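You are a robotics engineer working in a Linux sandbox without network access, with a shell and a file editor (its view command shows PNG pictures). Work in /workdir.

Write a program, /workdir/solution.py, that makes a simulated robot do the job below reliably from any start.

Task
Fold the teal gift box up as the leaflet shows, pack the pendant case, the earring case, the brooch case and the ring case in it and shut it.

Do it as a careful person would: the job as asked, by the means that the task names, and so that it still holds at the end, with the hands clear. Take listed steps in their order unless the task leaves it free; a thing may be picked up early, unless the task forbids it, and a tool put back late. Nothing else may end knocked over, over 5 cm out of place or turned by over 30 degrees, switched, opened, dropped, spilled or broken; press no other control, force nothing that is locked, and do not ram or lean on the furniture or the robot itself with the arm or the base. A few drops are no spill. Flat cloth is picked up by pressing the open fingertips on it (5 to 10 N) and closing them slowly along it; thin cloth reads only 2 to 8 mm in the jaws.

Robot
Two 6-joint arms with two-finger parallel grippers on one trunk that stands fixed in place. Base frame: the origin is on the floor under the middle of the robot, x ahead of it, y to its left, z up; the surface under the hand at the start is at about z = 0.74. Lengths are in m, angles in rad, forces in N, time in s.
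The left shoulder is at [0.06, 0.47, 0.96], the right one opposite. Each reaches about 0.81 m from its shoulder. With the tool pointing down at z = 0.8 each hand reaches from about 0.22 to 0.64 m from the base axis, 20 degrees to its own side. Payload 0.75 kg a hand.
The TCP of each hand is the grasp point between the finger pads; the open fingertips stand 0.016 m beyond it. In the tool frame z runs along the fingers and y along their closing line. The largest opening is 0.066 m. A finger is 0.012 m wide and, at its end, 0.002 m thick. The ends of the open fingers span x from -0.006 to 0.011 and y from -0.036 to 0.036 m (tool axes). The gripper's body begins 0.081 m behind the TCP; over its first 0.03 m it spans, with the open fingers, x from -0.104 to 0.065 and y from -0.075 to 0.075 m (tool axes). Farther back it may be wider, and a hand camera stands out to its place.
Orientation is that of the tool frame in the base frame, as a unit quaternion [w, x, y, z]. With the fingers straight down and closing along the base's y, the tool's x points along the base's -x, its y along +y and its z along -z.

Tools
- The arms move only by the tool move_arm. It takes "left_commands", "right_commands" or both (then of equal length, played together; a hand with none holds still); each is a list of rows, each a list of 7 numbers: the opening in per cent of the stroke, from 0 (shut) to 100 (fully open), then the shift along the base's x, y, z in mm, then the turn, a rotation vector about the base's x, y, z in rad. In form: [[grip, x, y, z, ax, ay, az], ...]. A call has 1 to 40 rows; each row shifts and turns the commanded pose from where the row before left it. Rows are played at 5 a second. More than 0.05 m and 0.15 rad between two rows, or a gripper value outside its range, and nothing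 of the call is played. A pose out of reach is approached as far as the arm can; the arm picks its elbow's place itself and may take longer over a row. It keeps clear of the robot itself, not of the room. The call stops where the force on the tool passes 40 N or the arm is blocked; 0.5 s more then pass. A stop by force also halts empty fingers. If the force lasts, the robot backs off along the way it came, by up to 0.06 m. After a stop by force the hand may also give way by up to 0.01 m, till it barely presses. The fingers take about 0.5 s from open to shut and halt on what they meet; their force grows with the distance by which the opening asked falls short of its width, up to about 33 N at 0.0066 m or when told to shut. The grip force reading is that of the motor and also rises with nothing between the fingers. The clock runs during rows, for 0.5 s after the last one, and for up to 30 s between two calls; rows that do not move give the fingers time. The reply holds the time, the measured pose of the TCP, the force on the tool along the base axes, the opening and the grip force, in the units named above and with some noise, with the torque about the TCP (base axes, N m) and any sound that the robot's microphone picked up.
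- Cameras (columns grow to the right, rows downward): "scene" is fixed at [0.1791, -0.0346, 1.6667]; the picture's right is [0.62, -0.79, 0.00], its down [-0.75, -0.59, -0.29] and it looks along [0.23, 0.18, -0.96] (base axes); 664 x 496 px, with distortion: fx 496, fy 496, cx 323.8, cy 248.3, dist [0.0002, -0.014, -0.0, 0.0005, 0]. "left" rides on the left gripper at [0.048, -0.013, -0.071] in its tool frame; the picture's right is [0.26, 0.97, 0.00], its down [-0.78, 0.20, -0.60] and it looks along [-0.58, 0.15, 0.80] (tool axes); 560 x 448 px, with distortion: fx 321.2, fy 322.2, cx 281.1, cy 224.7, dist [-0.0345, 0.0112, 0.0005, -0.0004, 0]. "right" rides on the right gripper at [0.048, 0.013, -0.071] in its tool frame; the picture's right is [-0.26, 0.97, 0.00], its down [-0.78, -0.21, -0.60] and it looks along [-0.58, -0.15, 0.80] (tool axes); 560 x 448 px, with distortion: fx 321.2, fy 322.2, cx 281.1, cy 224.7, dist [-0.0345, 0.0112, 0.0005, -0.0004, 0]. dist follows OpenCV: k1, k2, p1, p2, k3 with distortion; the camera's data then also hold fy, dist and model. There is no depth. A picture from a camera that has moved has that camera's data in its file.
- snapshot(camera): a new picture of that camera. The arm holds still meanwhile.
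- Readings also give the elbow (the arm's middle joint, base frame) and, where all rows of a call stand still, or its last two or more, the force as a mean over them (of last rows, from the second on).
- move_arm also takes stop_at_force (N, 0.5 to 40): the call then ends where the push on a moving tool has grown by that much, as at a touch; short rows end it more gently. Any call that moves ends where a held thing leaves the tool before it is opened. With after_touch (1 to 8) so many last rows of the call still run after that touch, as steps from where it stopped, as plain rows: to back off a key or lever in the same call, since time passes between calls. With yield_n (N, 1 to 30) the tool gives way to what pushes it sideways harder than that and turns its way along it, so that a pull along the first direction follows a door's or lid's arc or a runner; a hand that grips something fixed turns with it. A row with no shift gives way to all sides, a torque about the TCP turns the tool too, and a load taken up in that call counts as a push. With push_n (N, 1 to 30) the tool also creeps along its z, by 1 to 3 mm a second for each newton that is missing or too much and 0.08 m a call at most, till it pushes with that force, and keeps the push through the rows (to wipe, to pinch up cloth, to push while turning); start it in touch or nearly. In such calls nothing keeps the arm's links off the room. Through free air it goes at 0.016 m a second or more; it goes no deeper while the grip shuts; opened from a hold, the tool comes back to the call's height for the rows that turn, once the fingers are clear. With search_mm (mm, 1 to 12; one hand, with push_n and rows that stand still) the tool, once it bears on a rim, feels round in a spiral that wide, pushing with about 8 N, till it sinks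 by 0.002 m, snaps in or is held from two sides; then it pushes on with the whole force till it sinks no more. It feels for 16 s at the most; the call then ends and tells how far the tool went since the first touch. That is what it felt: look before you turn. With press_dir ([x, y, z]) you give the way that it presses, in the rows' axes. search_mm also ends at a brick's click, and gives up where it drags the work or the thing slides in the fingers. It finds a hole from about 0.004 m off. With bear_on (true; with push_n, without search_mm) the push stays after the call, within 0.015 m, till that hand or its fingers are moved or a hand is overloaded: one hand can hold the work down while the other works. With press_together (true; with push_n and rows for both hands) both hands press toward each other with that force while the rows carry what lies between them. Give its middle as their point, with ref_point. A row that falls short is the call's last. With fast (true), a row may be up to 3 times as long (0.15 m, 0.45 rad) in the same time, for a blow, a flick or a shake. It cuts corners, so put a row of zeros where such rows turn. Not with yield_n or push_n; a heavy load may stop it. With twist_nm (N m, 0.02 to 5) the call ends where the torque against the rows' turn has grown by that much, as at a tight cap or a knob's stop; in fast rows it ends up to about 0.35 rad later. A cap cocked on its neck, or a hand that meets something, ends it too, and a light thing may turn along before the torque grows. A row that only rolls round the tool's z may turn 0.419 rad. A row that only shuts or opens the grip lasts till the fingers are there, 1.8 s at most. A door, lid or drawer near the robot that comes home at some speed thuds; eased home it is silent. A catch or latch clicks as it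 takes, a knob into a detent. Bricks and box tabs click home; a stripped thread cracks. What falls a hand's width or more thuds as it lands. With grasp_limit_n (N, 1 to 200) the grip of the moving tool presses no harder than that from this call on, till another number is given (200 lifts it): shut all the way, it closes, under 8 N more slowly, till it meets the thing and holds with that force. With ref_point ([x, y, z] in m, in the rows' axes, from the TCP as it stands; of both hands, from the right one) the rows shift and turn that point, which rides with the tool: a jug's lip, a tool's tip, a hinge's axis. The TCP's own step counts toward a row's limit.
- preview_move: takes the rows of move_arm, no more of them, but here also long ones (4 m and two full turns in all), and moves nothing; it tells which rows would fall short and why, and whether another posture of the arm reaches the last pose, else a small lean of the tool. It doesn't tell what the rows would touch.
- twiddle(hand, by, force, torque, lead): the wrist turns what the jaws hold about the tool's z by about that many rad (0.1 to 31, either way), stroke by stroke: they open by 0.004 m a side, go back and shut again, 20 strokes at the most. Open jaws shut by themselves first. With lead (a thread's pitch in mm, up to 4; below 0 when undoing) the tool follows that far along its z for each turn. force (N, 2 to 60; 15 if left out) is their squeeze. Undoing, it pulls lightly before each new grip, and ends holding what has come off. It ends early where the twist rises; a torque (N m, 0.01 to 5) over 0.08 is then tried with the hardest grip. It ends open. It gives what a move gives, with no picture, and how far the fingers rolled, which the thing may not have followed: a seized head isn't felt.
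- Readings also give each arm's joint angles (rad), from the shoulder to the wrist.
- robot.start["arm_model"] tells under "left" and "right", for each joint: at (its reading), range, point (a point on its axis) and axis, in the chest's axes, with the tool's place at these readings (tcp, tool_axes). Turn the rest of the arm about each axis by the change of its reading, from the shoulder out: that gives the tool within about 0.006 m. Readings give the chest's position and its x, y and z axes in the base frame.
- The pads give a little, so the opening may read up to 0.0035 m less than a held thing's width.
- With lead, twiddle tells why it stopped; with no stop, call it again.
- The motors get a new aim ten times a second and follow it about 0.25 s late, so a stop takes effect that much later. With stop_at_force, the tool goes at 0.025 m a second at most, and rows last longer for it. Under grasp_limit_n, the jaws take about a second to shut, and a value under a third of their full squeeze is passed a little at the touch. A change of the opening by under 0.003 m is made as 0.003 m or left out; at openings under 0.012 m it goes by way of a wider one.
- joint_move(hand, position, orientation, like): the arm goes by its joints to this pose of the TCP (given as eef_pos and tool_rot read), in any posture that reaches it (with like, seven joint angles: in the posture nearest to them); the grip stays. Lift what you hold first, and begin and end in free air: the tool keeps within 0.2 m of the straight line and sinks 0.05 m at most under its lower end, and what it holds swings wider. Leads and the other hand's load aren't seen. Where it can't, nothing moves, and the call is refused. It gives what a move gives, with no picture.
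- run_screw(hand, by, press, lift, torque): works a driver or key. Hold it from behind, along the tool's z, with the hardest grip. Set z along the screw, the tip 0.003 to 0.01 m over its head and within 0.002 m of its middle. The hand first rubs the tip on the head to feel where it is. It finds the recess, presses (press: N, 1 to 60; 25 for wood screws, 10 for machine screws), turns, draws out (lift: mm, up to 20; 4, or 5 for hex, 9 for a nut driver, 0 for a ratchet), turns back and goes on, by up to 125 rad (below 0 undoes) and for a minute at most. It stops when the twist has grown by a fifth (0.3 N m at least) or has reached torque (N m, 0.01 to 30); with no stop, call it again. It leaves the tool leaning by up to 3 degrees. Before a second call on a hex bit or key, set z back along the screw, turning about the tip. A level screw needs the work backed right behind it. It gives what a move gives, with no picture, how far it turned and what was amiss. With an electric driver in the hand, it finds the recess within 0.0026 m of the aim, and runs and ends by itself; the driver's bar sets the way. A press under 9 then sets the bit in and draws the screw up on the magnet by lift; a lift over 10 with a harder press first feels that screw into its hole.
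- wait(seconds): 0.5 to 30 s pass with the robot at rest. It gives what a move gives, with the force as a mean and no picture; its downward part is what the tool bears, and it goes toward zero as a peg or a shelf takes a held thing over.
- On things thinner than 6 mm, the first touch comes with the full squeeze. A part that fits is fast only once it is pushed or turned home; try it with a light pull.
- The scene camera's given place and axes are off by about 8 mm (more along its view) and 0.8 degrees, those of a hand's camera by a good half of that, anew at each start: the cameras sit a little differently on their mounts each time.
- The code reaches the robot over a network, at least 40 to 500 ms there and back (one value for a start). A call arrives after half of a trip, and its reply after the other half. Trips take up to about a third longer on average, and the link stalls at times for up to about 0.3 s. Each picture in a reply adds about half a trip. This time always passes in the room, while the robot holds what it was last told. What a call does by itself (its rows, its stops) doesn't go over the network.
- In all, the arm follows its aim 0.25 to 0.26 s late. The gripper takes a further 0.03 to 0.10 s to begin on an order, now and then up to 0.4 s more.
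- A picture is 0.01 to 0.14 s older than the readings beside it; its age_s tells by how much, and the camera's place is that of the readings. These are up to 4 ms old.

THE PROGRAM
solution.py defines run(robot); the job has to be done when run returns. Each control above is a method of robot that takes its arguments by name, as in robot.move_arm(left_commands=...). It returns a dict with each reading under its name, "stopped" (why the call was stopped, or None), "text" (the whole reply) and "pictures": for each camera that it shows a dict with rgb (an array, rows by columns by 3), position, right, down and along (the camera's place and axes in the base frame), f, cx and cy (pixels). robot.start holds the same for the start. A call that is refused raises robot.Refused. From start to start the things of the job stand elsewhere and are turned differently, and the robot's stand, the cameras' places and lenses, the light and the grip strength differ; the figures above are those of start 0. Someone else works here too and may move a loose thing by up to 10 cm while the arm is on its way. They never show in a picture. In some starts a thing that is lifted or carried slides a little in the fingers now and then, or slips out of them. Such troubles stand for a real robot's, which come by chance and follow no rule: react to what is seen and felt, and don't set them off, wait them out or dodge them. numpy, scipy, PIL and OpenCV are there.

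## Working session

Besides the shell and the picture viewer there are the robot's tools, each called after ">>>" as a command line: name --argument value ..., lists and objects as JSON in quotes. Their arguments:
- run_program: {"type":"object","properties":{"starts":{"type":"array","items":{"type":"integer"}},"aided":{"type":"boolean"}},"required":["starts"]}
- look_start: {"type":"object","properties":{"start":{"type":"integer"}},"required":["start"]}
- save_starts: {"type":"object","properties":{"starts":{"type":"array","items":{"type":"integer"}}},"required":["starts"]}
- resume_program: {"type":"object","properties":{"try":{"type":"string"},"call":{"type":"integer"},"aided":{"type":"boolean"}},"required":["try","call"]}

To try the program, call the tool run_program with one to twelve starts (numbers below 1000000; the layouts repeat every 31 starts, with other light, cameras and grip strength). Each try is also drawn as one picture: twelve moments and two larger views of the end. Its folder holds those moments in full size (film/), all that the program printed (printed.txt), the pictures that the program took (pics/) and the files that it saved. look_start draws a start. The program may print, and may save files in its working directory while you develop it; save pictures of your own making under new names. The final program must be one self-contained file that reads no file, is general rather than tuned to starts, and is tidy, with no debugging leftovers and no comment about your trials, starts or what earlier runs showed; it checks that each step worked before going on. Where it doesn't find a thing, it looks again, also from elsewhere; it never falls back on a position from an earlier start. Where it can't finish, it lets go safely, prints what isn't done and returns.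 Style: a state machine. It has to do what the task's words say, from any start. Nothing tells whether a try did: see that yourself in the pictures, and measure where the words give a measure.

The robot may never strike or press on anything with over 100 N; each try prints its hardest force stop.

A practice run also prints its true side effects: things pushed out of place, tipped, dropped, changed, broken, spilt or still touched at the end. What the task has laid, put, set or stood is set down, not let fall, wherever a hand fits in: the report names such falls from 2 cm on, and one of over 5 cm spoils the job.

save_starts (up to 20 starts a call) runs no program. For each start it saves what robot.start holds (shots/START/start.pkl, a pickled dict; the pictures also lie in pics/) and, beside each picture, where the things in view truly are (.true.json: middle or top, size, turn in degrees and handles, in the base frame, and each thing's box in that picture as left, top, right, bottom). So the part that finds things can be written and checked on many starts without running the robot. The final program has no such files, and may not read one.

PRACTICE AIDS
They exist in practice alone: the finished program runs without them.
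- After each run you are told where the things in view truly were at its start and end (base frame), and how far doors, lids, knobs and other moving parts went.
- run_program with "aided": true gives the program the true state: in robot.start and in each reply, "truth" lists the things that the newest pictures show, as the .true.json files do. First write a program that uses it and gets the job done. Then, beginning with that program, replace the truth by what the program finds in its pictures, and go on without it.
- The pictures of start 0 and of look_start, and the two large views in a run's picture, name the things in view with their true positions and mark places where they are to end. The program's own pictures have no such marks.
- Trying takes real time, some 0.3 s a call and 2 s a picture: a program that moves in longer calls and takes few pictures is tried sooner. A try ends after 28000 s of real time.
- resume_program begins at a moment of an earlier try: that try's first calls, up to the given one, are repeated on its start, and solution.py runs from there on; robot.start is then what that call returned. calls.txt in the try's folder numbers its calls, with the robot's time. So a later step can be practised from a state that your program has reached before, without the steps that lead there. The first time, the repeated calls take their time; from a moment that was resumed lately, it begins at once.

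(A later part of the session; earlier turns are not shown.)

```bash
cd /workdir; cat src/g_steps.py
```

```text
# ---------------------------------------------------------------- folding

HOLD = 15.0                                # how hard the other hand bears on the blank, in N
PITCHES = degrees(0, -15, 15, -30, 30, cost=0.006)
DWELL = 4.0                                # how long a crease is kept bent for it to take its set, in s
# For each kind of panel: how far it is bent, and the least angle at which it has to rest afterwards.
BENDS = {"side": (149, 79), "ear": (152, 72), "front": (80, 25), "wing": (163, 86), "flap": (112, 42), "back": (91, 18)}


def kind_of(crease):
    return crease.split()[-1]


def set_after(angle):
    """The angle that a crease springs back to after it was bent this far."""
    return 0.6 * angle - 4 * DEG


def holding(strokes, xs, ys, z=3, *how):
    """The holds on a grid of spots (in mm) that stay clear of the card while these strokes fold it."""
    return holds_on(product(xs, ys, [z]), [key.angles for key in strokes[0].keys], *how) if strokes else []


def expect(belief, **angles):
    for name, angle in angles.items():
        belief.guess(name, angle, 8 * DEG)


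def lifting(crease, angles):
    flat = [name for name in PANELS if angles.get(name, 0.0) < 7 * DEG]
    shift = 35 if kind_of(crease) == "side" else 15
    strokes = choices(partial(lift_keys, crease), angles, flat, u=millimetres(0, -shift, shift),
                      pitch=degrees(0, -15, 15, -30, 30, cost=0.01), flip=FLIPS)
    return Task(f"lift the {crease}", [crease], strokes, [], lift)


def lift(rig, plan):
    side, hand = plan.side, rig.hands[plan.side]
    make_way(rig, side, rig.belief.box() @ plan.stroke.poses[0])
    keys = reach_for(rig, side, plan.stroke)
    follow(rig, side, keys[1:3] + pushing(keys[2:4], -20 * EZ), 0.025)
    rig.bear(side, 21)
    rig.grip(side, 0.0, grasp_limit_n=12)
    follow(rig, side, pushing(shut_on(keys[4:-2]), hand.push), 0.025)
    rig.grip(side, hand.width + 3.5 * MM, grasp_limit_n=200)
    follow(rig, side, keys[-2:], 0.04)
    rig.belief.disturb(6 * MM)
    expect(rig.belief, **{plan.task.creases[0]: 15 * DEG})


def sweeping(creases, angles):
    crease, kind = creases[0], kind_of(creases[0])
    shift, away = 30 if kind in ("side", "front") else 15, np.sign(PANELS[crease].axis[1])
    strokes = choices(partial(sweep_keys, creases, BENDS[kind][0] * DEG), angles, creases,
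                      u=millimetres(0, -shift, shift), lean=degrees(22, 32, best=28), pitch=PITCHES, flip=FLIPS)
    spots = {"side": (away * np.array([50, 30, 10]), (0, -40, 40)), "front": ((0, -25, 25), (10, 40)),
             "wing": (away * np.array([50, 10]), (150, 180, 210)), "flap": ((0, -30, 30), (120, 140))}[kind]
    return Task(f"fold the {crease} up", list(creases[::2]), strokes, [holding(strokes, *spots)], sweep)


def sweep(rig, plan):
    side, crease = plan.side, plan.task.creases[0]
    press(rig, OTHER[side], plan.holds[0], HOLD)
    keys = reach_for(rig, side, plan.stroke)
    rest = set_after(keys[-1].angles[crease])
    follow(rig, side, [keys[1]._replace(pose=shifted(keys[1].pose, 5 * MM * EZ))])
    rig.settle(side)
    follow_held(rig, side, keys[1:], 0.04)
    rig.wait(DWELL)
    follow_held(rig, side, pushing([key for key in keys[:1:-1] if key.angles[crease] > rest - 15 * DEG], NO_PUSH), 0.06)
    rig.back_off(side, 0.045)
    unpress(rig, OTHER[side])
    expect(rig.belief, **{crease: rest})
    for name in borne_by([crease]):
        rig.belief.loosen(name, 5 * DEG)


def twisting(ear, angles):
    strokes = choices(partial(ear_keys, ear, BENDS["ear"][0] * DEG), angles, [ear, PANELS[ear].parent],
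                      pitch=degrees(0, -15, 15), flip=FLIPS)
    holds = holding(strokes, (0, -40, 40), -PANELS[ear].axis[0] * np.array([0, 40, 85]))
    return Task(f"fold the {ear} in", [ear], strokes, [holds], partial(bend, 12.0, HOLD, DWELL))


def crimping(angles):
    strokes = choices(crimp_keys, angles, ROLL, u=millimetres(0, -30, 30), pitch=PITCHES, flip=FLIPS)
    return Task("crease the inner wall", ["inner", "front"], strokes, [holding(strokes, (0, -35, 35), (45, 90))],
                partial(bend, 200.0, HOLD, DWELL))


def raising(angles):
    wings = ["left wing", "right wing"]
    strokes = choices(back_keys, angles, wings, wing=dict.fromkeys(wings, 0.0), along=millimetres(155, 170, best=170),
                      lean=degrees(0, 15), share={0.3: 0.05, 0.5: 0.0}, flip=FLIPS)
    holds = holding(strokes, (0, -45, 45), [-28]) + holding(strokes, (0, -55, 55), RIM[1:2], RIM[2], leaning, RIM_TILTS)
    return Task("raise the back wall", ["back"], strokes, [holds], partial(bend, 8.0, 22.0, 0.5))


def bend(squeeze, force, dwell, rig, plan):
    """Take a panel by its faces, carry it through the stroke and back to where its crease will rest, and let go."""
    side, crease = plan.side, plan.task.creases[0]
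    press(rig, OTHER[side], plan.holds[0], force)
    keys = reach_for(rig, side, plan.stroke)
    turning = np.argmax([key.angles[crease] for key in keys]) + 1
    follow(rig, side, keys[:2])
    if rig.grip(side, 0.0, grasp_limit_n=squeeze) > 7 * MM:
        raise Trouble(f"the fingers did not close on the {crease}")
    follow(rig, side, shut_on(keys[2:turning]), 0.06)
    rig.wait(dwell)
    follow(rig, side, shut_on(keys[turning:]), 0.08)
    rig.grip(side, keys[0].opening, grasp_limit_n=200)
    rig.back_off(side, 0.04)
    unpress(rig, OTHER[side])
    expect(rig.belief, **{name: keys[-1].angles[name] for name in plan.task.creases})


def rolling(angles):
    ears = ["left front ear", "right front ear"]
    strokes = choices(roll_keys, angles, [*ROLL, *ears], u=millimetres(0, -15, 15, -30, 30), lean=degrees(32, best=32),
                      pitch=degrees(0, -15, 15, cost=0.008), flip=FLIPS)
    on_top = holds_on(product((-68, 68), [-60], [46.5]), [strokes[0].keys[-1].angles], leaning, RIM_TILTS) if strokes else []
    return Task("fold the inner wall down", ["front", "inner"], strokes, [holding(strokes, (0, -25, 25), [48]), on_top], roll)


def roll(rig, plan):
    """Roll the front over its ears, pinch it and latch it; if it does not latch, let it unroll gently."""
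    side, other, belief = plan.side, OTHER[plan.side], rig.belief
    press(rig, other, plan.holds[0], 18.0)
    keys = reach_for(rig, side, plan.stroke)
    follow_held(rig, side, keys[1:7], 0.04)
    follow_held(rig, side, keys[7:], 0.012)
    if pinch(rig, side) and latch(rig, side, plan.holds[1]):
        rig.grip(side, FORK)
        rig.back_off(side, 0.05)
        belief.lock_front()
    else:
        if not rig.holder:
            press(rig, other, plan.holds[0], 18.0, look=False)
        follow(rig, side, pushing(keys[::-1], NO_PUSH), 0.06)
        expect(belief, front=52 * DEG, top=25 * DEG, inner=68 * DEG)
    unpress(rig, other)
    belief.disturb(5 * MM)


def pinch(rig, side):
    """Squeeze the rolled wall flat; each time the fingers ease off they sink to a better hold. Returns if it is."""
    for _ in range(5):
        width = rig.grip(side, 0.0)
        if width < 10 * MM:
            return True
        rig.grip(side, width + 5 * MM)
    return False


def latch(rig, side, hold):
    """The other hand presses on the wall top while this one pinches by fits. Returns whether the tabs clicked home."""
    other, rig.sounds = OTHER[side], ""
    expect(rig.belief, front=SQUARE, top=58 * DEG, inner=122 * DEG)
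    unpress(rig, other)
    press(rig, other, hold, 24.0, look=False)
    for force in (24, 24, 27, 30, 33, 33, 33):
        rig.bear(other, force)
        rig.grip(side, 13 * MM)
        rig.grip(side, 0.0)
        if rig.sounds.count("click") >= 2:
            return True
    unpress(rig, other)
    return False


def step_for(crease, angles):
    """What has to be done next to a crease, as a maker of that task; None if it is folded."""
    kind, angle = kind_of(crease), angles[crease]
    if kind == "side" and any(angles[ear] > 30 * DEG for ear in borne_by([crease])[1:]):
        return None
    if angle < BENDS[kind][1] * DEG:
        if kind == "ear":
            return partial(twisting, crease, angles)
        if kind == "back":
            return partial(raising, angles)
        creases = ROLL if kind == "front" else (crease,)
        if sum(angles[name] for name in creases) < 6 * DEG:
            return partial(lifting, creases[-1], angles)
        return partial(sweeping, creases, angles)
    if kind == "front" and not is_latched(angles):
        return partial(crimping if angles["inner"] < 22 * DEG else rolling, angles)
    return None


FOLDS = [("left side", "right side"), ("left front ear", "right front ear", "left back ear", "right back ear"),
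         ("front",), ("left wing", "right wing", "flap"), ("back",)]


def folding_steps(angles):
    """The steps that are open in the first stage of the folding that is not done."""
    for stage in FOLDS:
        steps = [step for step in (step_for(crease, angles) for crease in stage) if step]
        if steps:
            return steps
    return []


# ---------------------------------------------------------------- packing

def spot_cases(rig, picture, names, reach=0.14, least=0.8):
    """Look for cases near where they were last seen, and note where they are. Returns the names of those found."""
    belief, room, found = rig.belief, rig.room, []
    for name in names:
        last = place_of(belief.box() @ belief.packed[name]) if name in belief.packed else room.cases.get(name)
        place, score = find_case(belief, picture, name, *(((0.4, -0.05), 0.36) if last is None else (last, reach)))
        if score > (0.88 if last is None else least):
            period = SQUARE if CASES[name][0] == CASES[name][1] else np.pi
            place[2] -= 0 if last is None else period * np.round((place[2] - last[2]) / period)
            in_box = inverse(belief.box()) @ placed(place)
            belief.packed.pop(name, None)
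            if lies_inside(name, in_box):
                belief.packed[name] = in_box
            else:
                room.cases[name] = place
            found.append(name)
    room.measure()
    return found


def locate(rig, name):
    """Find a case, and note where the other loose ones lie."""
    loose = [other for other in CASES if other not in rig.belief.packed or other == name]
    if name in spot_cases(rig, overlook(rig), loose):
        return
    for near in (rig.room.cases.get(name, (0.42, -0.14)), rig.belief["place"]):
        for picture in views_of(rig, np.r_[near[:2], TABLE_Z], ("right", "left"), (0, 25)):
            rig.belief.packed.pop(name, None)
            rig.room.cases[name] = np.r_[near[:2], 0.0]
            if name in spot_cases(rig, picture, [name], 0.2):
                return
    raise Trouble(f"the {name} is not to be seen")


def packing(rig, name):
    belief, angles, case = rig.belief, rig.belief.angles(), placed(rig.room.cases[name])
    packed = [case_points(other, at) for other, at in belief.packed.items()]
    in_box = np.concatenate([card_points(angles, CREASES), *packed])
    around = np.concatenate([carry(belief.box(), in_box)] + [
        case_points(other, placed(at)) for other, at in rig.room.cases.items() if other not in (name, *belief.packed)])
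    turns = np.arange(4) * SQUARE if CASES[name][0] == CASES[name][1] else (0, np.pi)
    slots = [frame(turn(yaw * EZ), (x * (CASES[name][0] + 7 * MM), y, 0))
             for x, y, yaw in product((-1, 1), (-22 * MM, 25 * MM), turns)]
    slots = [slot for slot in slots if all(cdist(case_points(name, slot), points).min() > 4 * MM for points in packed)]
    strokes = []
    for axis, (pitch, cost), flip in product((0, 1), degrees(0, -15, 15, -28, 28, -40, 40).items(), FLIPS):
        grasp = grasp_key(name, axis, pitch, flip)
        pose, opening = case @ grasp.pose, min(grasp.opening + 6 * MM, STROKE)
        if rig.room.hand_fits(hand_corners(pose, 0)[:8 * len(PALM)]) and clearance(pose, opening, around, around) > 0:
            sides = [side for side in SIDES if rig.hands[side].chain.room(rig.solve(side, pose)) > 0.1]
            strokes += [Stroke(partial(setting_keys, slot, grasp), angles, cost, sides) for slot in slots if sides
                        and clearance(slot @ grasp.pose, grasp.opening, in_box, in_box) > -0.5 * MM]
    return Task(f"pack the {name}", [], strokes, [], partial(pack, name))


def pack(name, rig, plan):
    side, belief, (slot, grasp) = plan.side, rig.belief, plan.stroke.make.args
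    before, wide = rig.room.cases[name], min(grasp.opening + 8 * MM, STROKE)

    def over_case(height):
        return rig.within_reach(side, shifted(placed(rig.room.cases[name]) @ grasp.pose, height * EZ))

    park(rig, OTHER[side])
    rig.travel(side, over_case(0.06), STROKE)
    if not spot_cases(rig, rig.picture(side), [name], 0.02, 0.55) or abs(rig.room.cases[name][2] - before[2]) > 0.3:
        raise Trouble(f"the {name} has moved")
    rig.move(side, Key(over_case(0.022), wide))
    rig.settle(side)
    rig.move(side, over_case(0), speed=0.04)
    if abs(rig.grip(side, 0.0) - grasp.opening + 7.5 * MM) > 4.5 * MM:
        raise Trouble(f"the fingers missed the {name}")
    try:
        keys, belief.loaded = shut_on(plan.stroke.keys), side
        rig.travel(side, rig.within_reach(side, belief.box() @ keys[0].pose), margin=0.018)
        confirm(rig, side)
        follow(rig, side, keys[:1])
        rig.settle(side)
        follow(rig, side, keys[1:] + [keys[-1]._replace(push=-3 * EZ)], 0.04)
    except Trouble:
        if rig.hands[side].width > grasp.opening / 2:
            rig.travel(side, over_case(0), margin=0.018)
        raise
    finally:
        belief.loaded = None
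    rig.move(side, Key(rig.aim(side), 0.0))
    rig.grip(side, grasp.opening)
    follow(rig, side, plan.stroke.keys[::-1])
    belief.packed[name] = slot
    check_packed(rig, side, list(CASES)[::-1] if len(belief.packed) == len(CASES) else [name])


def check_packed(rig, side, names):
    """See these cases in the box; one that does not show there counts as loose again."""
    belief = rig.belief
    while names:
        name = names[0]
        for picture in views_of(rig, (belief.box() @ belief.packed[name])[:3, 3], (side, OTHER[side]), (0, 25)):
            found = spot_cases(rig, picture, names, 0.03, 0.55) if take_in(belief, picture) is not None else []
            names = [other for other in names if other not in found]
            if name in found:
                break
        else:
            del belief.packed[names.pop(0)]


# ---------------------------------------------------------------- shutting

def shutting(angles):
    strokes = choices(lid_keys, angles, COVER, u=millimetres(0), lean=degrees(28, best=28), pitch=PITCHES, flip=FLIPS)
    fronts = choices(front_keys, angles, PANELS, u=millimetres(0), lean=degrees(38, 46, best=40), pitch=PITCHES,
                     flip=FLIPS)
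    return Task("shut the lid", ["lid", "back", "flap"], strokes, [fronts], shut)


def shut(rig, plan):
    """One hand brings the lid over; the other holds the box meanwhile, then folds the flap in behind the front wall."""
    belief, side, front, hold = rig.belief, plan.side, OTHER[plan.side], plan.holds[0]
    press(rig, front, hold, 22.0)
    keys = plan.stroke.make(belief.angles())
    rig.travel(side, belief.box() @ keys[0].pose, keys[0].opening)
    follow(rig, side, keys[1:-2])
    follow(rig, front, [Key(shifted(hold.poses[0], np.array(way) * MM), 0.0) for way in (0, (0, -8, 8), (0, -40, 35))])
    follow(rig, side, keys[-2:], 0.04)
    box, last = belief.box(), keys[-1]
    for name, angle, spread in (("back", SQUARE, 1), ("lid", last.angles["lid"], 4), ("flap", belief.angle("flap"), 4),
                                ("left back ear", SQUARE, 1), ("right back ear", SQUARE, 1)):
        belief.guess(name, angle, spread * DEG)
    belief.disturb(4 * MM)
    take_in(belief, rig.picture(front), searches=[(0.0, 0.0)])
    angles = belief.angles()
    back, lid, flap = (angles[name] for name in COVER)

    def on_flap(lid_angle, flap_angle):
        return tuck_keys([(back, lid_angle, flap_angle)], *hold.make.args, angles)[0]

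    def on_lid(angle, down, forward):
        key = lowered(last, angle + last.angles["lid"] - lid, np.array([0, -forward, -down]))
        return Key(box @ key.pose, key.opening, box[:3, :3] @ key.push)

    def together(key, angle, down):
        rig.move_both({front: on_box(rig, [key]), side: [on_lid(angle, down, key.push[1])]}, 0.025)

    key, out = on_flap(lid, flap), panel_frames(np.eye(4), angles)["flap"][:3, :3] @ -EZ
    follow(rig, front, [Key(shifted(key.pose, way), 0.0) for way in (0.012 * out - 0.02 * EY, 0.006 * out)], 0.06)
    rig.settle(front)
    for i, stage in enumerate(np.linspace((lid, flap), (lid + 3 * DEG, 118 * DEG), 6)):
        key = on_flap(*stage)
        together(key, *((lid, 4) if i < 2 else (lid - 1.5 * DEG, 0)))
    drop = carry(key.pose, TIP)[2] - 48 * MM
    key = key._replace(pose=shifted(key.pose, (0, -0.15 * drop, -drop)), push=key.push - 1.5 * EZ)
    together(key, lid + 0.4 * DEG * drop / MM - 2 * DEG, 0)
    together(key, 80 * DEG, 6)
    together(Key(shifted(key.pose, (0, -0.014, 0.003)), 0.0), 81 * DEG, 8)
    follow(rig, front, [Key(shifted(key.pose, (0, -0.05, 0.035)), 0.0)])
    rig.move(side, on_lid(88 * DEG, 12, 3), on_lid(93 * DEG, 15, 3), speed=0.02)
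    rig.move(side, rig.aim(side), shifted(rig.aim(side), box[:3, :3] @ (0, 0.003, 0.008)), speed=0.02)
    rig.back_off(side, 0.05)
    belief.disturb(4 * MM)
    expect(belief, back=88 * DEG, lid=93 * DEG, flap=87 * DEG)


def is_shut(angles):
    return angles["back"] > 80 * DEG and angles["back"] + angles["lid"] > 175 * DEG
```

```bash
cd /workdir; cat src/e_strokes.py src/f_acts.py src/h_job.py
```

```text
# ---------------------------------------------------------------- strokes
# A fold frame is a crease's own: x out along the unfolded panel, y toward its inner face, z along the hinge.
# A hand in it leans outward by `lean` and along the hinge by `pitch`; `flip` turns it half round.

LENGTH = {"side": 40.1 * MM, "wing": 32.2 * MM, "flap": 31.5 * MM, "inner": 39.4 * MM, "front": 41.6 * MM,
          "lid": 124.8 * MM}
ROLL = ("front", "top", "inner")
COVER = ("back", "lid", "flap")
SQUARE = np.pi / 2
FORK = 0.03                                # the opening at which one finger works alone
OUTER, INNER = 1, -1


def length_of(crease):
    return LENGTH[crease.split()[-1]]


def fold_frame(crease, angles):
    panel = PANELS[crease]
    own = frame(np.c_[np.cross(EZ, panel.axis), EZ, panel.axis], panel.pivot)
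    return panel_frames(np.eye(4), angles)[panel.parent] @ own


def edge_at(length, angle, u):
    """Where the back of a panel ends, in its fold frame."""
    return length * radial(angle) + CARD / 2 * radial(angle - SQUARE) + u * EZ


def fork(point, opening, finger, lean, pitch, flip):
    """A pose that closes across the hinge, with the outer or the inner fingertip at a point."""
    across = np.array([np.cos(lean), -np.sin(lean), 0])
    along = -np.cos(pitch) * np.array([np.sin(lean), np.cos(lean), 0]) - np.sin(pitch) * EZ
    pose = tool_pose(point, along, flip * across, TIP + flip * finger * opening / 2 * EY)
    return shifted(pose, 5 * MM * abs(pose[1, 0]) * EY)


def behind(hinge, angle, length, overlap, u, opening, finger, lean, pitch, flip):
    """A pose in which one finger touches the back of a panel, reaching this far over its edge."""
    way = max(angle, SQUARE)
    point = hinge + edge_at(length, angle, u) - overlap * radial(way)
    pose = fork((point[0], max(point[1], 3 * MM), point[2]), opening, finger, lean, pitch, flip)
    spots, out = carry(pose, finger_points(flip * finger, opening)) - hinge, radial(way - SQUARE)
    past_edge = (length - spots @ radial(angle)) / max(out @ radial(angle), 1e-6)
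    past_back = (spots @ radial(angle + SQUARE) + CARD / 2) / max(-out @ radial(angle + SQUARE), 1e-6)
    return shifted(pose, np.minimum(past_edge, past_back).max() * out)


def coming_to(keys, aside, height=0.025):
    """The keys, after two more that come down beside the first and then close in on it."""
    first = keys[0]._replace(pose=shifted(keys[0].pose, aside), push=NO_PUSH)
    return [first._replace(pose=shifted(first.pose, -height * first.pose[:3, 2])), first] + keys


def lift_keys(crease, u, pitch, flip, angles, end=50 * DEG):
    """One finger stands on the blank, the other takes a flat panel by its edge; tilting the hand raises the edge."""
    length, base = length_of(crease), fold_frame(crease, angles)
    stand = np.array([-min(0.02, STROKE - length - 5 * MM), CARD / 2, u])

    def key(angle, spare=0.0, height=0.0):
        reach = edge_at(length, angle, u) + 0.5 * MM * radial(angle + SQUARE) - stand
        width = min(np.linalg.norm(reach) + spare, STROKE)
        pose = fork(stand + height * EY, width, INNER, -np.arctan2(reach[1], reach[0]), pitch, flip)
        return Key(base @ pose, width, angles={**angles, crease: angle})

    return ([key(0, 4.5 * MM, height * MM) for height in (30, 6, 0)] + [key(angle) for angle in np.linspace(0, end, 7)]
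            + [key(end, STROKE, height * MM) for height in (4, 30)])


def last_hinge(creases, angles):
    """The hinge of the last of some panels in a row and its angle, in the fold frame of the first."""
    hinge = (inverse(fold_frame(creases[0], angles)) @ fold_frame(creases[-1], angles))[:3, 3] * (1, 1, 0)
    return hinge, sum(angles[name] for name in creases)


def sweep_keys(creases, end, u, lean, pitch, flip, angles):
    """The outer finger gets behind the raised edge of a row of panels and carries the first round to the end angle."""
    length, start, base, keys = length_of(creases[-1]), angles[creases[0]], fold_frame(creases[0], angles), []
    for turned in np.linspace(0, end - start, int((end - start) / (11 * DEG)) + 2):
        load = min(1, turned / (15 * DEG))
        state = {**angles, creases[0]: start + turned, **{name: angles[name] + 7 * DEG * load for name in creases[1:]}}
        hinge, angle = last_hinge(creases, state)
        overlap = length * np.interp(angle, (35 * DEG, 60 * DEG), (0.5, 0.27))
        pose = behind(hinge, angle, length, overlap, u, FORK, OUTER, lean, pitch, flip)
        keys.append(Key(base @ pose, FORK, base[:3, :3] @ radial(max(angle, 50 * DEG) + SQUARE) * 5 * load, state))
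    return coming_to(keys, 8 * MM * base[:3, 0])


def there_and_back(start, peak, rest, count):
    return [*np.linspace(start, peak, count), *np.linspace(peak, rest, count // 2 + 1)[1:]]


def ear_keys(ear, end, pitch, flip, angles):
    """The fingers take an ear by its faces from above, turn it about its hinge, and last draw its side upright."""
    side = PANELS[ear].parent

    def key(angle, lean=min(angles[side], 84 * DEG), over=0.0):
        state = {**angles, ear: angle, side: lean}
        base = fold_frame(ear, state)
        up = np.sign(base[2, 2]) * EZ
        height = carry(inverse(base), PANELS[side].pivot) * EZ + (23 * MM + over) * up
        along = -np.cos(pitch) * up - np.sin(pitch) * radial(angle)
        return Key(base @ tool_pose(0.032 * radial(angle) + height, along, flip * radial(angle + SQUARE)), 0.026,
                   angles=state)

    return ([key(angles[ear], over=0.035)] + [key(angle) for angle in there_and_back(angles[ear], end, 87 * DEG, 13)]
            + [key(87 * DEG, SQUARE)])


def crimp_keys(u, pitch, flip, angles):
    """The fingers take the inner wall by its faces and bend it on its own crease, sparing that of the wall top."""
    base = fold_frame("front", angles)

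    def key(stage, over=0.0):
        state = {**angles, **dict(zip(ROLL, stage))}
        hinge, angle = last_hinge(ROLL, state)
        point = hinge + (0.011 + over) * radial(angle) + u * EZ
        return Key(base @ fork(point, 0.0, OUTER, SQUARE - angle, pitch, flip), 0.026, angles=state)

    start, (peak, rest) = [angles[name] for name in ROLL], np.array([(30, 15, 82), (38, 14, 38)]) * DEG
    return [key(start, 0.045)] + [key(stage) for stage in there_and_back(start, peak, rest, 9)]


def roll_keys(u, lean, pitch, flip, angles):
    """The inner finger stands the front up, folds the inner wall down and draws it and the top in over the ears."""
    base, keys = fold_frame("front", angles), []
    stages = np.array([[angles[name] / DEG for name in ROLL], (88, 22, max(50, angles["inner"] / DEG + 8)),
                       (88, 22, 115), (88, 55, 122)]) * DEG
    for share in np.r_[np.linspace(0, 0.15, 4), np.linspace(0.2, 1, 13)]:
        state = {**angles, **{name: np.interp(share, (0, 0.2, 0.8, 1), values) for name, values in zip(ROLL, stages.T)}}
        hinge, angle = last_hinge(ROLL, state)
        reach, force, tilt, spare = (np.interp(share, (0, 0.2, 0.35, 0.8, 1), values) for values in (
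            np.array([27, 33, 34, 34, 34]) * MM, (1, 6, 8, 8, 8), lean * np.array([1, 1, 1, 0.75, 0]),
            np.array([8, 8, 0, 0, 0]) * MM))
        wall = edge_at(0.025, stages[-1, 0], 0)[0]
        width = (wall - (hinge + edge_at(reach, angle, 0))[0]) / np.cos(tilt) + spare if share >= 0.2 else 0.048
        push = force * radial(min(angle, np.pi) + SQUARE)
        pose = behind(hinge, angle, LENGTH["inner"], LENGTH["inner"] - reach, u, width, INNER, tilt, pitch, flip)
        keys.append(Key(base @ pose, width, base[:3, :3] @ push, state))
    return coming_to(keys, 12 * MM * base[:3, 0])


def wall_keys(wall, u, pitch, flip, angles):
    """The fingers come down over a standing wall, to take it by its faces and hold it upright."""
    base, middle = fold_frame(wall, angles), np.array([-3.4 * MM * (wall == "front"), length_of(wall), u])
    return [Key(base @ fork(middle + over * EY, 0.0, OUTER, 0.0, pitch, flip), FORK, angles=angles)
            for over in (0.02, -0.02)]


def choices(make, angles, touched, **options):
    """Of the strokes for all combinations of these options, each given as {value: cost}, those that have room."""
    strokes = (Stroke(partial(make, *(value for value, _ in combination)), angles, sum(cost for _, cost in combination))
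               for combination in product(*(option.items() for option in options.values())))
    return [stroke for stroke in strokes if stroke.is_clear(touched)]


def degrees(*values, best=0, cost=0.003):
    return {value * DEG: abs(value - best) * cost for value in values}


def millimetres(*values, best=0, cost=0.001):
    return {value * MM: abs(value - best) * cost for value in values}


FLIPS = {1: 0.0, -1: 0.0}


def back_keys(wing, along, lean, share, flip, angles, end=91 * DEG):
    """The fingers take a standing wing by its faces, and raise the lid and the back wall by it."""
    spot = PANELS[wing].pivot * (1, 0, 1) + along * EY + 14 * MM * np.cross(EZ, PANELS[wing].axis)

    def key(angle, over=0.0):
        state = {**angles, "back": angle}
        face = panel_frames(np.eye(4), state)[wing]
        rot = turn((lean + share * (angle - angles["back"])) * EX) @ turn(8 * DEG * PANELS[wing].axis)
        return Key(tool_pose(carry(face, spot) + over * rot @ EZ, rot @ -EZ, flip * rot @ EX), 0.026, angles=state)

    return [key(angles["back"], 0.04)] + [key(angle) for angle in there_and_back(angles["back"], end, 34 * DEG, 10)]


def lid_keys(u, lean, pitch, flip, angles, end=66 * DEG):
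    """The inner finger gets behind the lid and carries it over, till the outer one stands behind the back wall."""
    base, keys = fold_frame("back", angles), []
    width = (60 * MM * np.sin(end) + 0.5 * MM) / np.cos(lean)
    stages = np.r_[np.linspace((angles["back"], angles["lid"], 0.035), (SQUARE, 5 * DEG, 0.04), 6),
                   np.linspace((SQUARE, 15 * DEG, 0.052), (SQUARE, 35 * DEG, 0.065), 3),
                   np.linspace((SQUARE, 50 * DEG, 0.065), (SQUARE, end, 0.065), 3)]
    for back, lid, overlap in stages:
        lid = max(lid, min(angles["lid"], 50 * DEG))
        state = {**angles, "back": back, "lid": lid}
        pose = behind(*last_hinge(COVER[:2], state), LENGTH["lid"], overlap, u, width, INNER, lean, pitch, flip)
        push = radial(back + lid + SQUARE) * 0.25 / (LENGTH["lid"] - overlap)
        keys.append(Key(base @ pose, width, base[:3, :3] @ push, state))
    return coming_to(keys, 0.022 * EY)


def lowered(key, lid, force):
    """The last of the lid's keys, tipped about its outer fingertip till the lid is at this angle."""
    tips = carry(key.pose, [TIP + s * key.opening / 2 * EY for s in (1, -1)])
    pivot = tips[tips[:, 1].argmax()]
    return Key(swing(pivot, (lid - key.angles["lid"]) * EX) @ key.pose, key.opening, force, {**key.angles, "lid": lid})


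def tuck_keys(stages, u, lean, pitch, flip, angles):
    """The shut fingers, from the front, carry the flap through these angles of back wall, lid and flap."""
    base, keys = fold_frame("back", angles), []
    for stage in stages:
        state = {**angles, **dict(zip(COVER, stage))}
        hinge, angle = last_hinge(COVER, state)
        pose = behind(hinge, angle, LENGTH["flap"], 0.011, u, 0.0, OUTER, -lean, pitch, flip)
        force = np.interp(state["flap"], (angles["flap"], 105 * DEG), (1, 7))
        keys.append(Key(base @ pose, 0.0, base[:3, :3] @ radial(angle + SQUARE) * force, state))
    return keys


def rim_key(u, lean, pitch, flip, angles):
    """The shut fingers lie across the top of the front wall, leaning away from the box."""
    pose = fold_frame("back", angles) @ fork(np.zeros(3), 0.0, OUTER, -lean, pitch, flip)
    return Key(laid_over(pose, RIM * MM + u * EX), 0.0, angles=angles)


def front_keys(u, lean, pitch, flip, angles):
    """All that the hand at the front does while the lid is shut: it holds the rim, then folds the flap."""
    stages = np.array([(90, 67, 50), (90, 71, 108)]) * DEG
    return [rim_key(u, lean, pitch, flip, angles)] + tuck_keys(stages, u, lean, pitch, flip, angles)


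def grasp_key(name, axis, pitch, flip):
    """The open fingers round a case, in its frame, closing along one of its axes."""
    across = flip * np.eye(3)[axis]
    along = turn(pitch * across) @ -EZ
    tip = (CASE_FOOT + 10 * MM) * EZ + along * (3.5 * MM - 5 * MM * abs(np.sin(pitch))) / np.cos(pitch)
    return Key(tool_pose(tip, along, across), 2 * CASES[name][axis] + 6 * MM)


def setting_keys(slot, grasp, angles):
    """The fingers bring a case down onto its place in the box."""
    return [Key(shifted(slot @ grasp.pose, height * EZ), grasp.opening, angles=angles) for height in (0.05, 0.025, 0.0)]


# ---------------------------------------------------------------- looking

SIGHT = {"left": unit([-0.72, 0.15, 0.68]), "right": unit([-0.72, -0.15, 0.68])}    # clear of the fingers, tool axes
LENS = np.array([0.048, 0.0, -0.071])
SURE = 0.05                                # the lead from which a crease's angle counts as seen


def view_poses(rig, side, target, distances, leans=(0, 25, 45)):
    """(pose, joints) from which this hand's camera sees a point, with room all round the hand."""
    chain, found = rig.hands[side].chain, []
    card = carry(rig.belief.box(), card_points(rig.belief.angles()))
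    home = np.arctan2(*(chain.shoulder - target)[1::-1])
    for distance, lean, veer, spin in product(distances, leans, (0, -60, 60), range(0, 360, 60)):
        if lean or not veer:
            rot = (turn((home + veer * DEG) * EZ) @ turn(lean * DEG * EY) @ turn(spin * DEG * EZ) @ turn(40 * DEG * EY)
                   @ DOWN)
            pose = frame(rot, target - rot @ (LENS + distance * SIGHT[side]))
            q = chain.joints(pose)
            corners = hand_corners(pose, STROKE)
            if (chain.room(q) > 0.15 and corners[:, 2].min() > TABLE_Z + 0.06 and rig.room.hand_fits(corners - 0.02 * EX)
                    and clearance(pose, STROKE, card, card) > 0.015):
                found.append((pose, q))
    return found


def parking(side):
    sign = 1 if side == "left" else -1
    return frame(turn(-sign * 0.3 * EZ) @ DOWN, (0.32, sign * 0.42, TABLE_Z + 0.17))


def park(rig, *sides):
    rig.play({side: rig.route(side, parking(side)) for side in sides if gap(rig.aim(side), parking(side))[0] > 0.01})


def make_way(rig, side, *poses):
    """Park the other hand if it is near any of these poses or the way there."""
    other, path = OTHER[side], [rig.aim(side), *poses]
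    spots = [between(a, b, share) for a, b in zip(path, path[1:]) for share in (0.33, 0.67, 1)]
    swept = np.concatenate([hand_balls(shifted(spot, z * EZ), STROKE) for spot in spots for z in (0, 0.08)])
    if balls_apart(swept, hand_balls(rig.aim(other), STROKE)) < 0.08:
        park(rig, other)


def views_of(rig, target, sides=SIDES, leans=(0, 25, 45)):
    """Pictures of a point, each from another place: by the hands' cameras, and at last from above."""
    lenses = []
    for side in (*sides, *sides):
        views = [(pose, q) for pose, q in view_poses(rig, side, target, (0.2, 0.26), leans)
                 if all(np.linalg.norm(carry(pose, LENS) - lens) > 0.09 for lens in lenses)]
        if views:
            pose, _ = min(views, key=lambda view: np.linalg.norm((view[1] - rig.hands[side].q) * (2, 2, 2, 1, 1, 0.6)))
            lenses.append(carry(pose, LENS))
            make_way(rig, side, pose)
            rig.travel(side, pose, STROKE)
            yield rig.picture(side)
    park(rig, *SIDES)
    yield rig.picture("scene")


def fit_creases(belief, picture, creases, sure):
    """Fit the box with some creases read afresh. Returns which of them showed, or None if the picture disagrees."""
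    for _ in range(2):
        start, shown = belief.state(), {}
        if creases:
            belief.fit_box(picture, borne_by(creases))
            shown = {name: angle for name, (angle, lead) in belief.scan(picture, creases).items() if lead > sure}
        scanned = belief.box()
        belief.restore(start)
        for name, angle in with_top(shown).items():
            belief.guess(name, angle, (6 if name in ROLL[1:] else 3) * DEG)
        if not belief.fit_box(picture):
            break
        if not shown or gap(scanned, belief.box())[0] < 3 * MM:
            counts = [belief.agreement(picture, borne_by([name])) for name in shown]
            return list(shown) if all(good >= 0.45 * count for good, count in counts) else None
        place = belief["place"]
        belief.restore(start)
        belief.guess("place", place, [3 * MM, 3 * MM, 0.02])
    return None


def take_in(belief, picture, creases=(), searches=((0.025, 15 * DEG), (0.125, 45 * DEG)), sure=SURE):
    """Bring the box's estimate up to date. Returns which of some creases showed, or None if the box did not."""
    before = belief.state()
    for reach in (None, *searches):
        if reach:
            belief.search([picture], reach)
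        shown = fit_creases(belief, picture, creases, sure)
        if shown is not None:
            return shown
        belief.restore(before)
    return None


def examine(rig, creases, side="left"):
    """Look at the box until it is found and the first of these creases shows; each further view settles it more."""
    belief = rig.belief
    panel = creases[0] if creases else "floor"
    target = carry(belief.box(), card_points(belief.angles(), [panel]).mean(axis=0))
    for count, picture in enumerate(views_of(rig, target, (side, OTHER[side]), (25, 45)), 1):
        shown = take_in(belief, picture, creases, sure=SURE / count)
        if shown is not None and set(creases[:1]) <= set(shown):
            return
    raise Trouble(f"the {panel} of the box is not to be seen")


def confirm(rig, side):
    """Before touching the box: see from close by that it lies where it was."""
    belief, before = rig.belief, rig.belief.box()
    belief.disturb(1.5 * MM)
    if take_in(belief, rig.picture(side), searches=()) is None and take_in(belief, rig.picture("scene")) is None:
        raise Trouble("the box is not to be seen")
    distance, angle = gap(before, belief.box())
    if distance > 0.015 or angle > 6 * DEG:
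        raise Trouble("the box has moved")


def survey(rig, side, count):
    """Pictures of the blank from postures as unlike as can be, which show the arm's own errors."""
    views = view_poses(rig, side, rig.belief.box()[:3, 3], (0.22, 0.30))
    taken, chosen = [rig.hands[side].q], []
    for _ in range(min(count, len(views))):
        pose, q = max(views, key=lambda view: min(np.linalg.norm((view[1] - q) * (2, 2, 2, 1, 1.5, 0.6)) for q in taken))
        taken.append(q)
        chosen.append((pose, q))
    while chosen:
        pose, _ = chosen.pop(int(np.argmin([abs(q - rig.hands[side].q).max() for _, q in chosen])))
        make_way(rig, side, pose)
        rig.travel(side, pose, STROKE, margin=0.04)
        yield rig.picture(side)


def overlook(rig):
    """With the hands out of the way, see the box and what stands around it from above. Returns the picture."""
    park(rig, *SIDES)
    picture = rig.picture("scene")
    if take_in(rig.belief, picture) is not None:
        rig.room.see(rig.belief, picture)
    return picture


# ---------------------------------------------------------------- touching the box

def on_box(rig, keys):
    box = rig.belief.box()
    return [Key(box @ key.pose, key.opening, box[:3, :3] @ key.push) for key in keys]


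def shut_on(keys):
    return [key._replace(opening=0.0) for key in keys]


def pushing(keys, push):
    return [key._replace(push=push) for key in keys]


def follow(rig, side, keys, speed=0.05, **options):
    """Play keys that are given in the box frame."""
    stopped = rig.move(side, *on_box(rig, keys), speed=speed, **options)
    if stopped:
        raise Trouble(f"the {side} hand was stopped: {stopped}")


def follow_held(rig, side, keys, speed):
    """Play keys while the other hand, which bears on the box, pushes against them."""
    track, holder = rig.track(side, on_box(rig, keys), speed), rig.hands[OTHER[side]]
    stopped = rig.play({side: track,
                        holder.side: [(holder.goal, 0.0, (-0.6, -0.6, 0) * push + holder.push * EZ) for *_, push in track]})
    if stopped:
        raise Trouble(f"the {side} hand was stopped: {stopped}")


def reach_for(rig, side, stroke):
    """Bring a hand to the start of a stroke and look from there. Returns the keys for the box as it is seen."""
    rig.travel(side, rig.belief.box() @ stroke.keys[0].pose, stroke.keys[0].opening)
    confirm(rig, side)
    return stroke.make(rig.belief.angles())


def press(rig, side, hold, force, look=True):
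    """Put the shut fingers on the box and bear down on it."""
    key = hold.keys[0]

    def over(height):
        return rig.within_reach(side, shifted(rig.belief.box() @ key.pose, height * EZ))

    if look:
        make_way(rig, side, over(0))
        rig.travel(side, over(0.04), STROKE)
        confirm(rig, side)
    rig.travel(side, over(0.04), 0.0)
    rig.move(side, over(0.007))
    if key.pose[2, 3] > 0.04:                  # the top of a wall is narrow
        rig.settle(side)
    rig.holder = side
    follow(rig, side, [key, key._replace(push=-force * EZ)], 0.03)
    rig.bear(side, force)
    rig.belief.disturb(2 * MM)


def unpress(rig, side):
    rig.holder = None
    rig.move(side, rig.aim(side), rig.within_reach(side, shifted(rig.aim(side), 0.05 * EZ)))
    rig.belief.disturb(2 * MM)


def haul(rig, way):
    """Slide the box through these places: by a standing wall if it has one, else under the pressing fingers."""
    belief = rig.belief
    while way:
        angles, boxes = belief.angles(), placed([belief["place"], *way])
        walls = standing_walls(angles)
        grips = [grip for wall in walls
                 for grip in choices(partial(wall_keys, wall), angles, [wall, *ROLL], u=millimetres(0, -30, 30),
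                                     pitch=degrees(0, -25, 25, -45, 45), flip=FLIPS)]
        options = []
        for grip, side in product(grips or holds_on(product([0], (0, -45, 45), [3]), [angles]), SIDES):
            ease, chain = grip.ease(rig, side, boxes), rig.hands[side].chain
            steady = np.r_[True, abs(np.diff(chain.joints(boxes @ grip.poses[-1]), axis=0)).max(axis=1) < 1]
            span = np.cumprod(np.isfinite(ease) & steady).sum()
            options.append((span, ease[:span].min(initial=1), side, grip))
        span, _, side, grip = max(options, key=lambda option: option[:2])
        if span < 2:
            raise Trouble("no hand can slide the box")
        make_way(rig, side, *(boxes[:span] @ grip.poses[-1]))
        if grips:
            keys = reach_for(rig, side, grip)
            follow(rig, side, keys)
            if rig.grip(side, 0.0, grasp_limit_n=15) < 0.5 * MM:
                raise Trouble("the fingers missed the wall")
            rig.move(side, *[shifted(box @ keys[-1].pose, MM * EZ) for box in boxes[1:span]], speed=0.06)
            rig.grip(side, FORK, grasp_limit_n=200)
            rig.back_off(side, 0.04)
        else:
            press(rig, side, grip, 6.0)
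            rig.move(side, *[Key(box @ grip.poses[0], 0.0, -6 * EZ) for box in boxes[1:span]], speed=0.05)
            unpress(rig, side)
        belief.guess("place", way[span - 2], [5 * MM, 5 * MM, 0.05])
        examine(rig, [], side)
        distance, angle = gap(belief.box(), boxes[span - 1])
        way = way[span - 1:] if distance < 0.025 and angle < 12 * DEG else []


# ---------------------------------------------------------------- the job

class Job:
    """The state machine. Each state is a method that returns the next one."""

    TRIES, SETBACKS = 5, 14                    # how often one step is tried, and how many troubles are borne in all

    def __init__(self, robot):
        self.rig = Rig(robot)
        self.plan, self.hauls, self.tries, self.troubles = None, 0, Counter(), []
        self.calibrated = False

    def run(self):
        state = self.find
        while state:
            try:
                state = state()
            except (Trouble, self.rig.robot.Refused) as trouble:
                self.troubles.append(str(trouble))
                if state == self.give_up:
                    break
                state = self.recover if len(self.troubles) < self.SETBACKS else self.give_up
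        self.report()

    def find(self):
        """Find the flat blank, and learn from looking at it how the arms and the cameras truly stand."""
        rig, belief = self.rig, self.rig.belief
        pictures = [rig.picture(camera, None if self.troubles else rig.robot.start) for camera in (*SIDES, "scene")]
        for picture in pictures[:2]:
            belief.fit_tips(picture)
            rig.anchor(picture.camera)
        belief.guess("place", find_blank(belief, pictures), [0.02, 0.02, 0.06])
        if not any([belief.fit_box(picture) for picture in pictures]):
            raise Trouble("the blank is not to be seen")
        rig.room.see(belief, pictures[2])
        spot_cases(rig, pictures[2], CASES)
        pictures = [picture for side in SIDES[::-1] for picture in survey(rig, side, 5)
                    if take_in(belief, picture) is not None]
        if len(pictures) < 6:
            raise Trouble("the blank does not show well enough")
        for picture in pictures:
            rig.room.see(belief, picture)
        spot_cases(rig, overlook(rig), CASES)
        self.calibrated = True
        return self.choose

    def open_steps(self):
        """The makers of the tasks that may come next."""
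        rig, angles = self.rig, self.rig.belief.angles()
        steps = folding_steps(angles)
        loose = [name for name in CASES if name not in rig.belief.packed]
        if steps or is_shut(angles):
            return steps
        if loose:
            locate(rig, loose[0])
            return self.open_steps() if loose[0] in rig.belief.packed else [partial(packing, rig, loose[0])]
        return [partial(shutting, angles)]

    def choose(self):
        """Pick the next step and the way to do it; slide the box first if the arms cannot do it where it lies."""
        steps = self.open_steps()
        if not steps:
            return self.finish
        content = 0.05 if self.hauls == 0 else -1.0
        self.plan, way = plan_any(self.rig, steps, content)
        if way:
            overlook(self.rig)
            self.plan, way = plan_any(self.rig, steps, content)
        if not way:
            return self.perform
        self.hauls += 1
        if self.hauls > self.TRIES:
            raise Trouble("the box cannot be brought into reach")
        haul(self.rig, way)
        return self.choose

    def perform(self):
        task, self.hauls = self.plan.task, 0
        self.tries[task.name] += 1
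        if self.tries[task.name] > self.TRIES:
            self.troubles.append(f"it did not work to {task.name}")
            return self.give_up
        task.perform(self.rig, self.plan)
        return self.check

    def check(self):
        """See what the step has done to the creases; the next choice goes by that."""
        if self.plan.task.creases:
            self.rig.belief.disturb(2 * MM, 3 * DEG)
            self.examine()
        return self.choose

    def examine(self):
        belief, plan = self.rig.belief, self.plan
        examine(self.rig, [name for name in plan.task.creases if name not in belief.locked], plan.side)
        if is_latched(belief.angles()):
            belief.lock_front()

    def let_go(self):
        """Open the fingers and draw them off, the box being held down meanwhile if it was."""
        rig, holder = self.rig, self.rig.holder
        for side in SIDES:
            rig.anchor(side)
        if holder:
            rig.move(holder, Key(rig.aim(holder), 0.0, -HOLD * EZ))
        for side, hand in rig.hands.items():
            if side != holder and gap(rig.aim(side), parking(side))[0] > 0.02:
                rig.grip(side, min(hand.width + 0.026, STROKE), grasp_limit_n=200)
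                rig.back_off(side, 0.06)
        if holder:
            unpress(rig, holder)
        park(rig, *SIDES)

    def recover(self):
        """Get the hands clear and see afresh how things stand."""
        self.let_go()
        if not self.calibrated:
            return self.find
        self.rig.belief.disturb(8 * MM, 7 * DEG)
        overlook(self.rig)
        if self.plan:
            self.examine()
        return self.choose

    def finish(self):
        park(self.rig, *SIDES)

    def give_up(self):
        self.let_go()

    def report(self):
        angles = self.rig.belief.angles()
        undone = ["folding the box"] * bool(folding_steps(angles))
        undone += [f"packing the {name}" for name in CASES if name not in self.rig.belief.packed]
        undone += ["shutting the lid"] * (not is_shut(angles))
        print(f"Not done: {', '.join(undone)} ({self.troubles[-1]})." if undone else "The box is folded, packed and shut.")


def run(robot):
    Job(robot).run()
```

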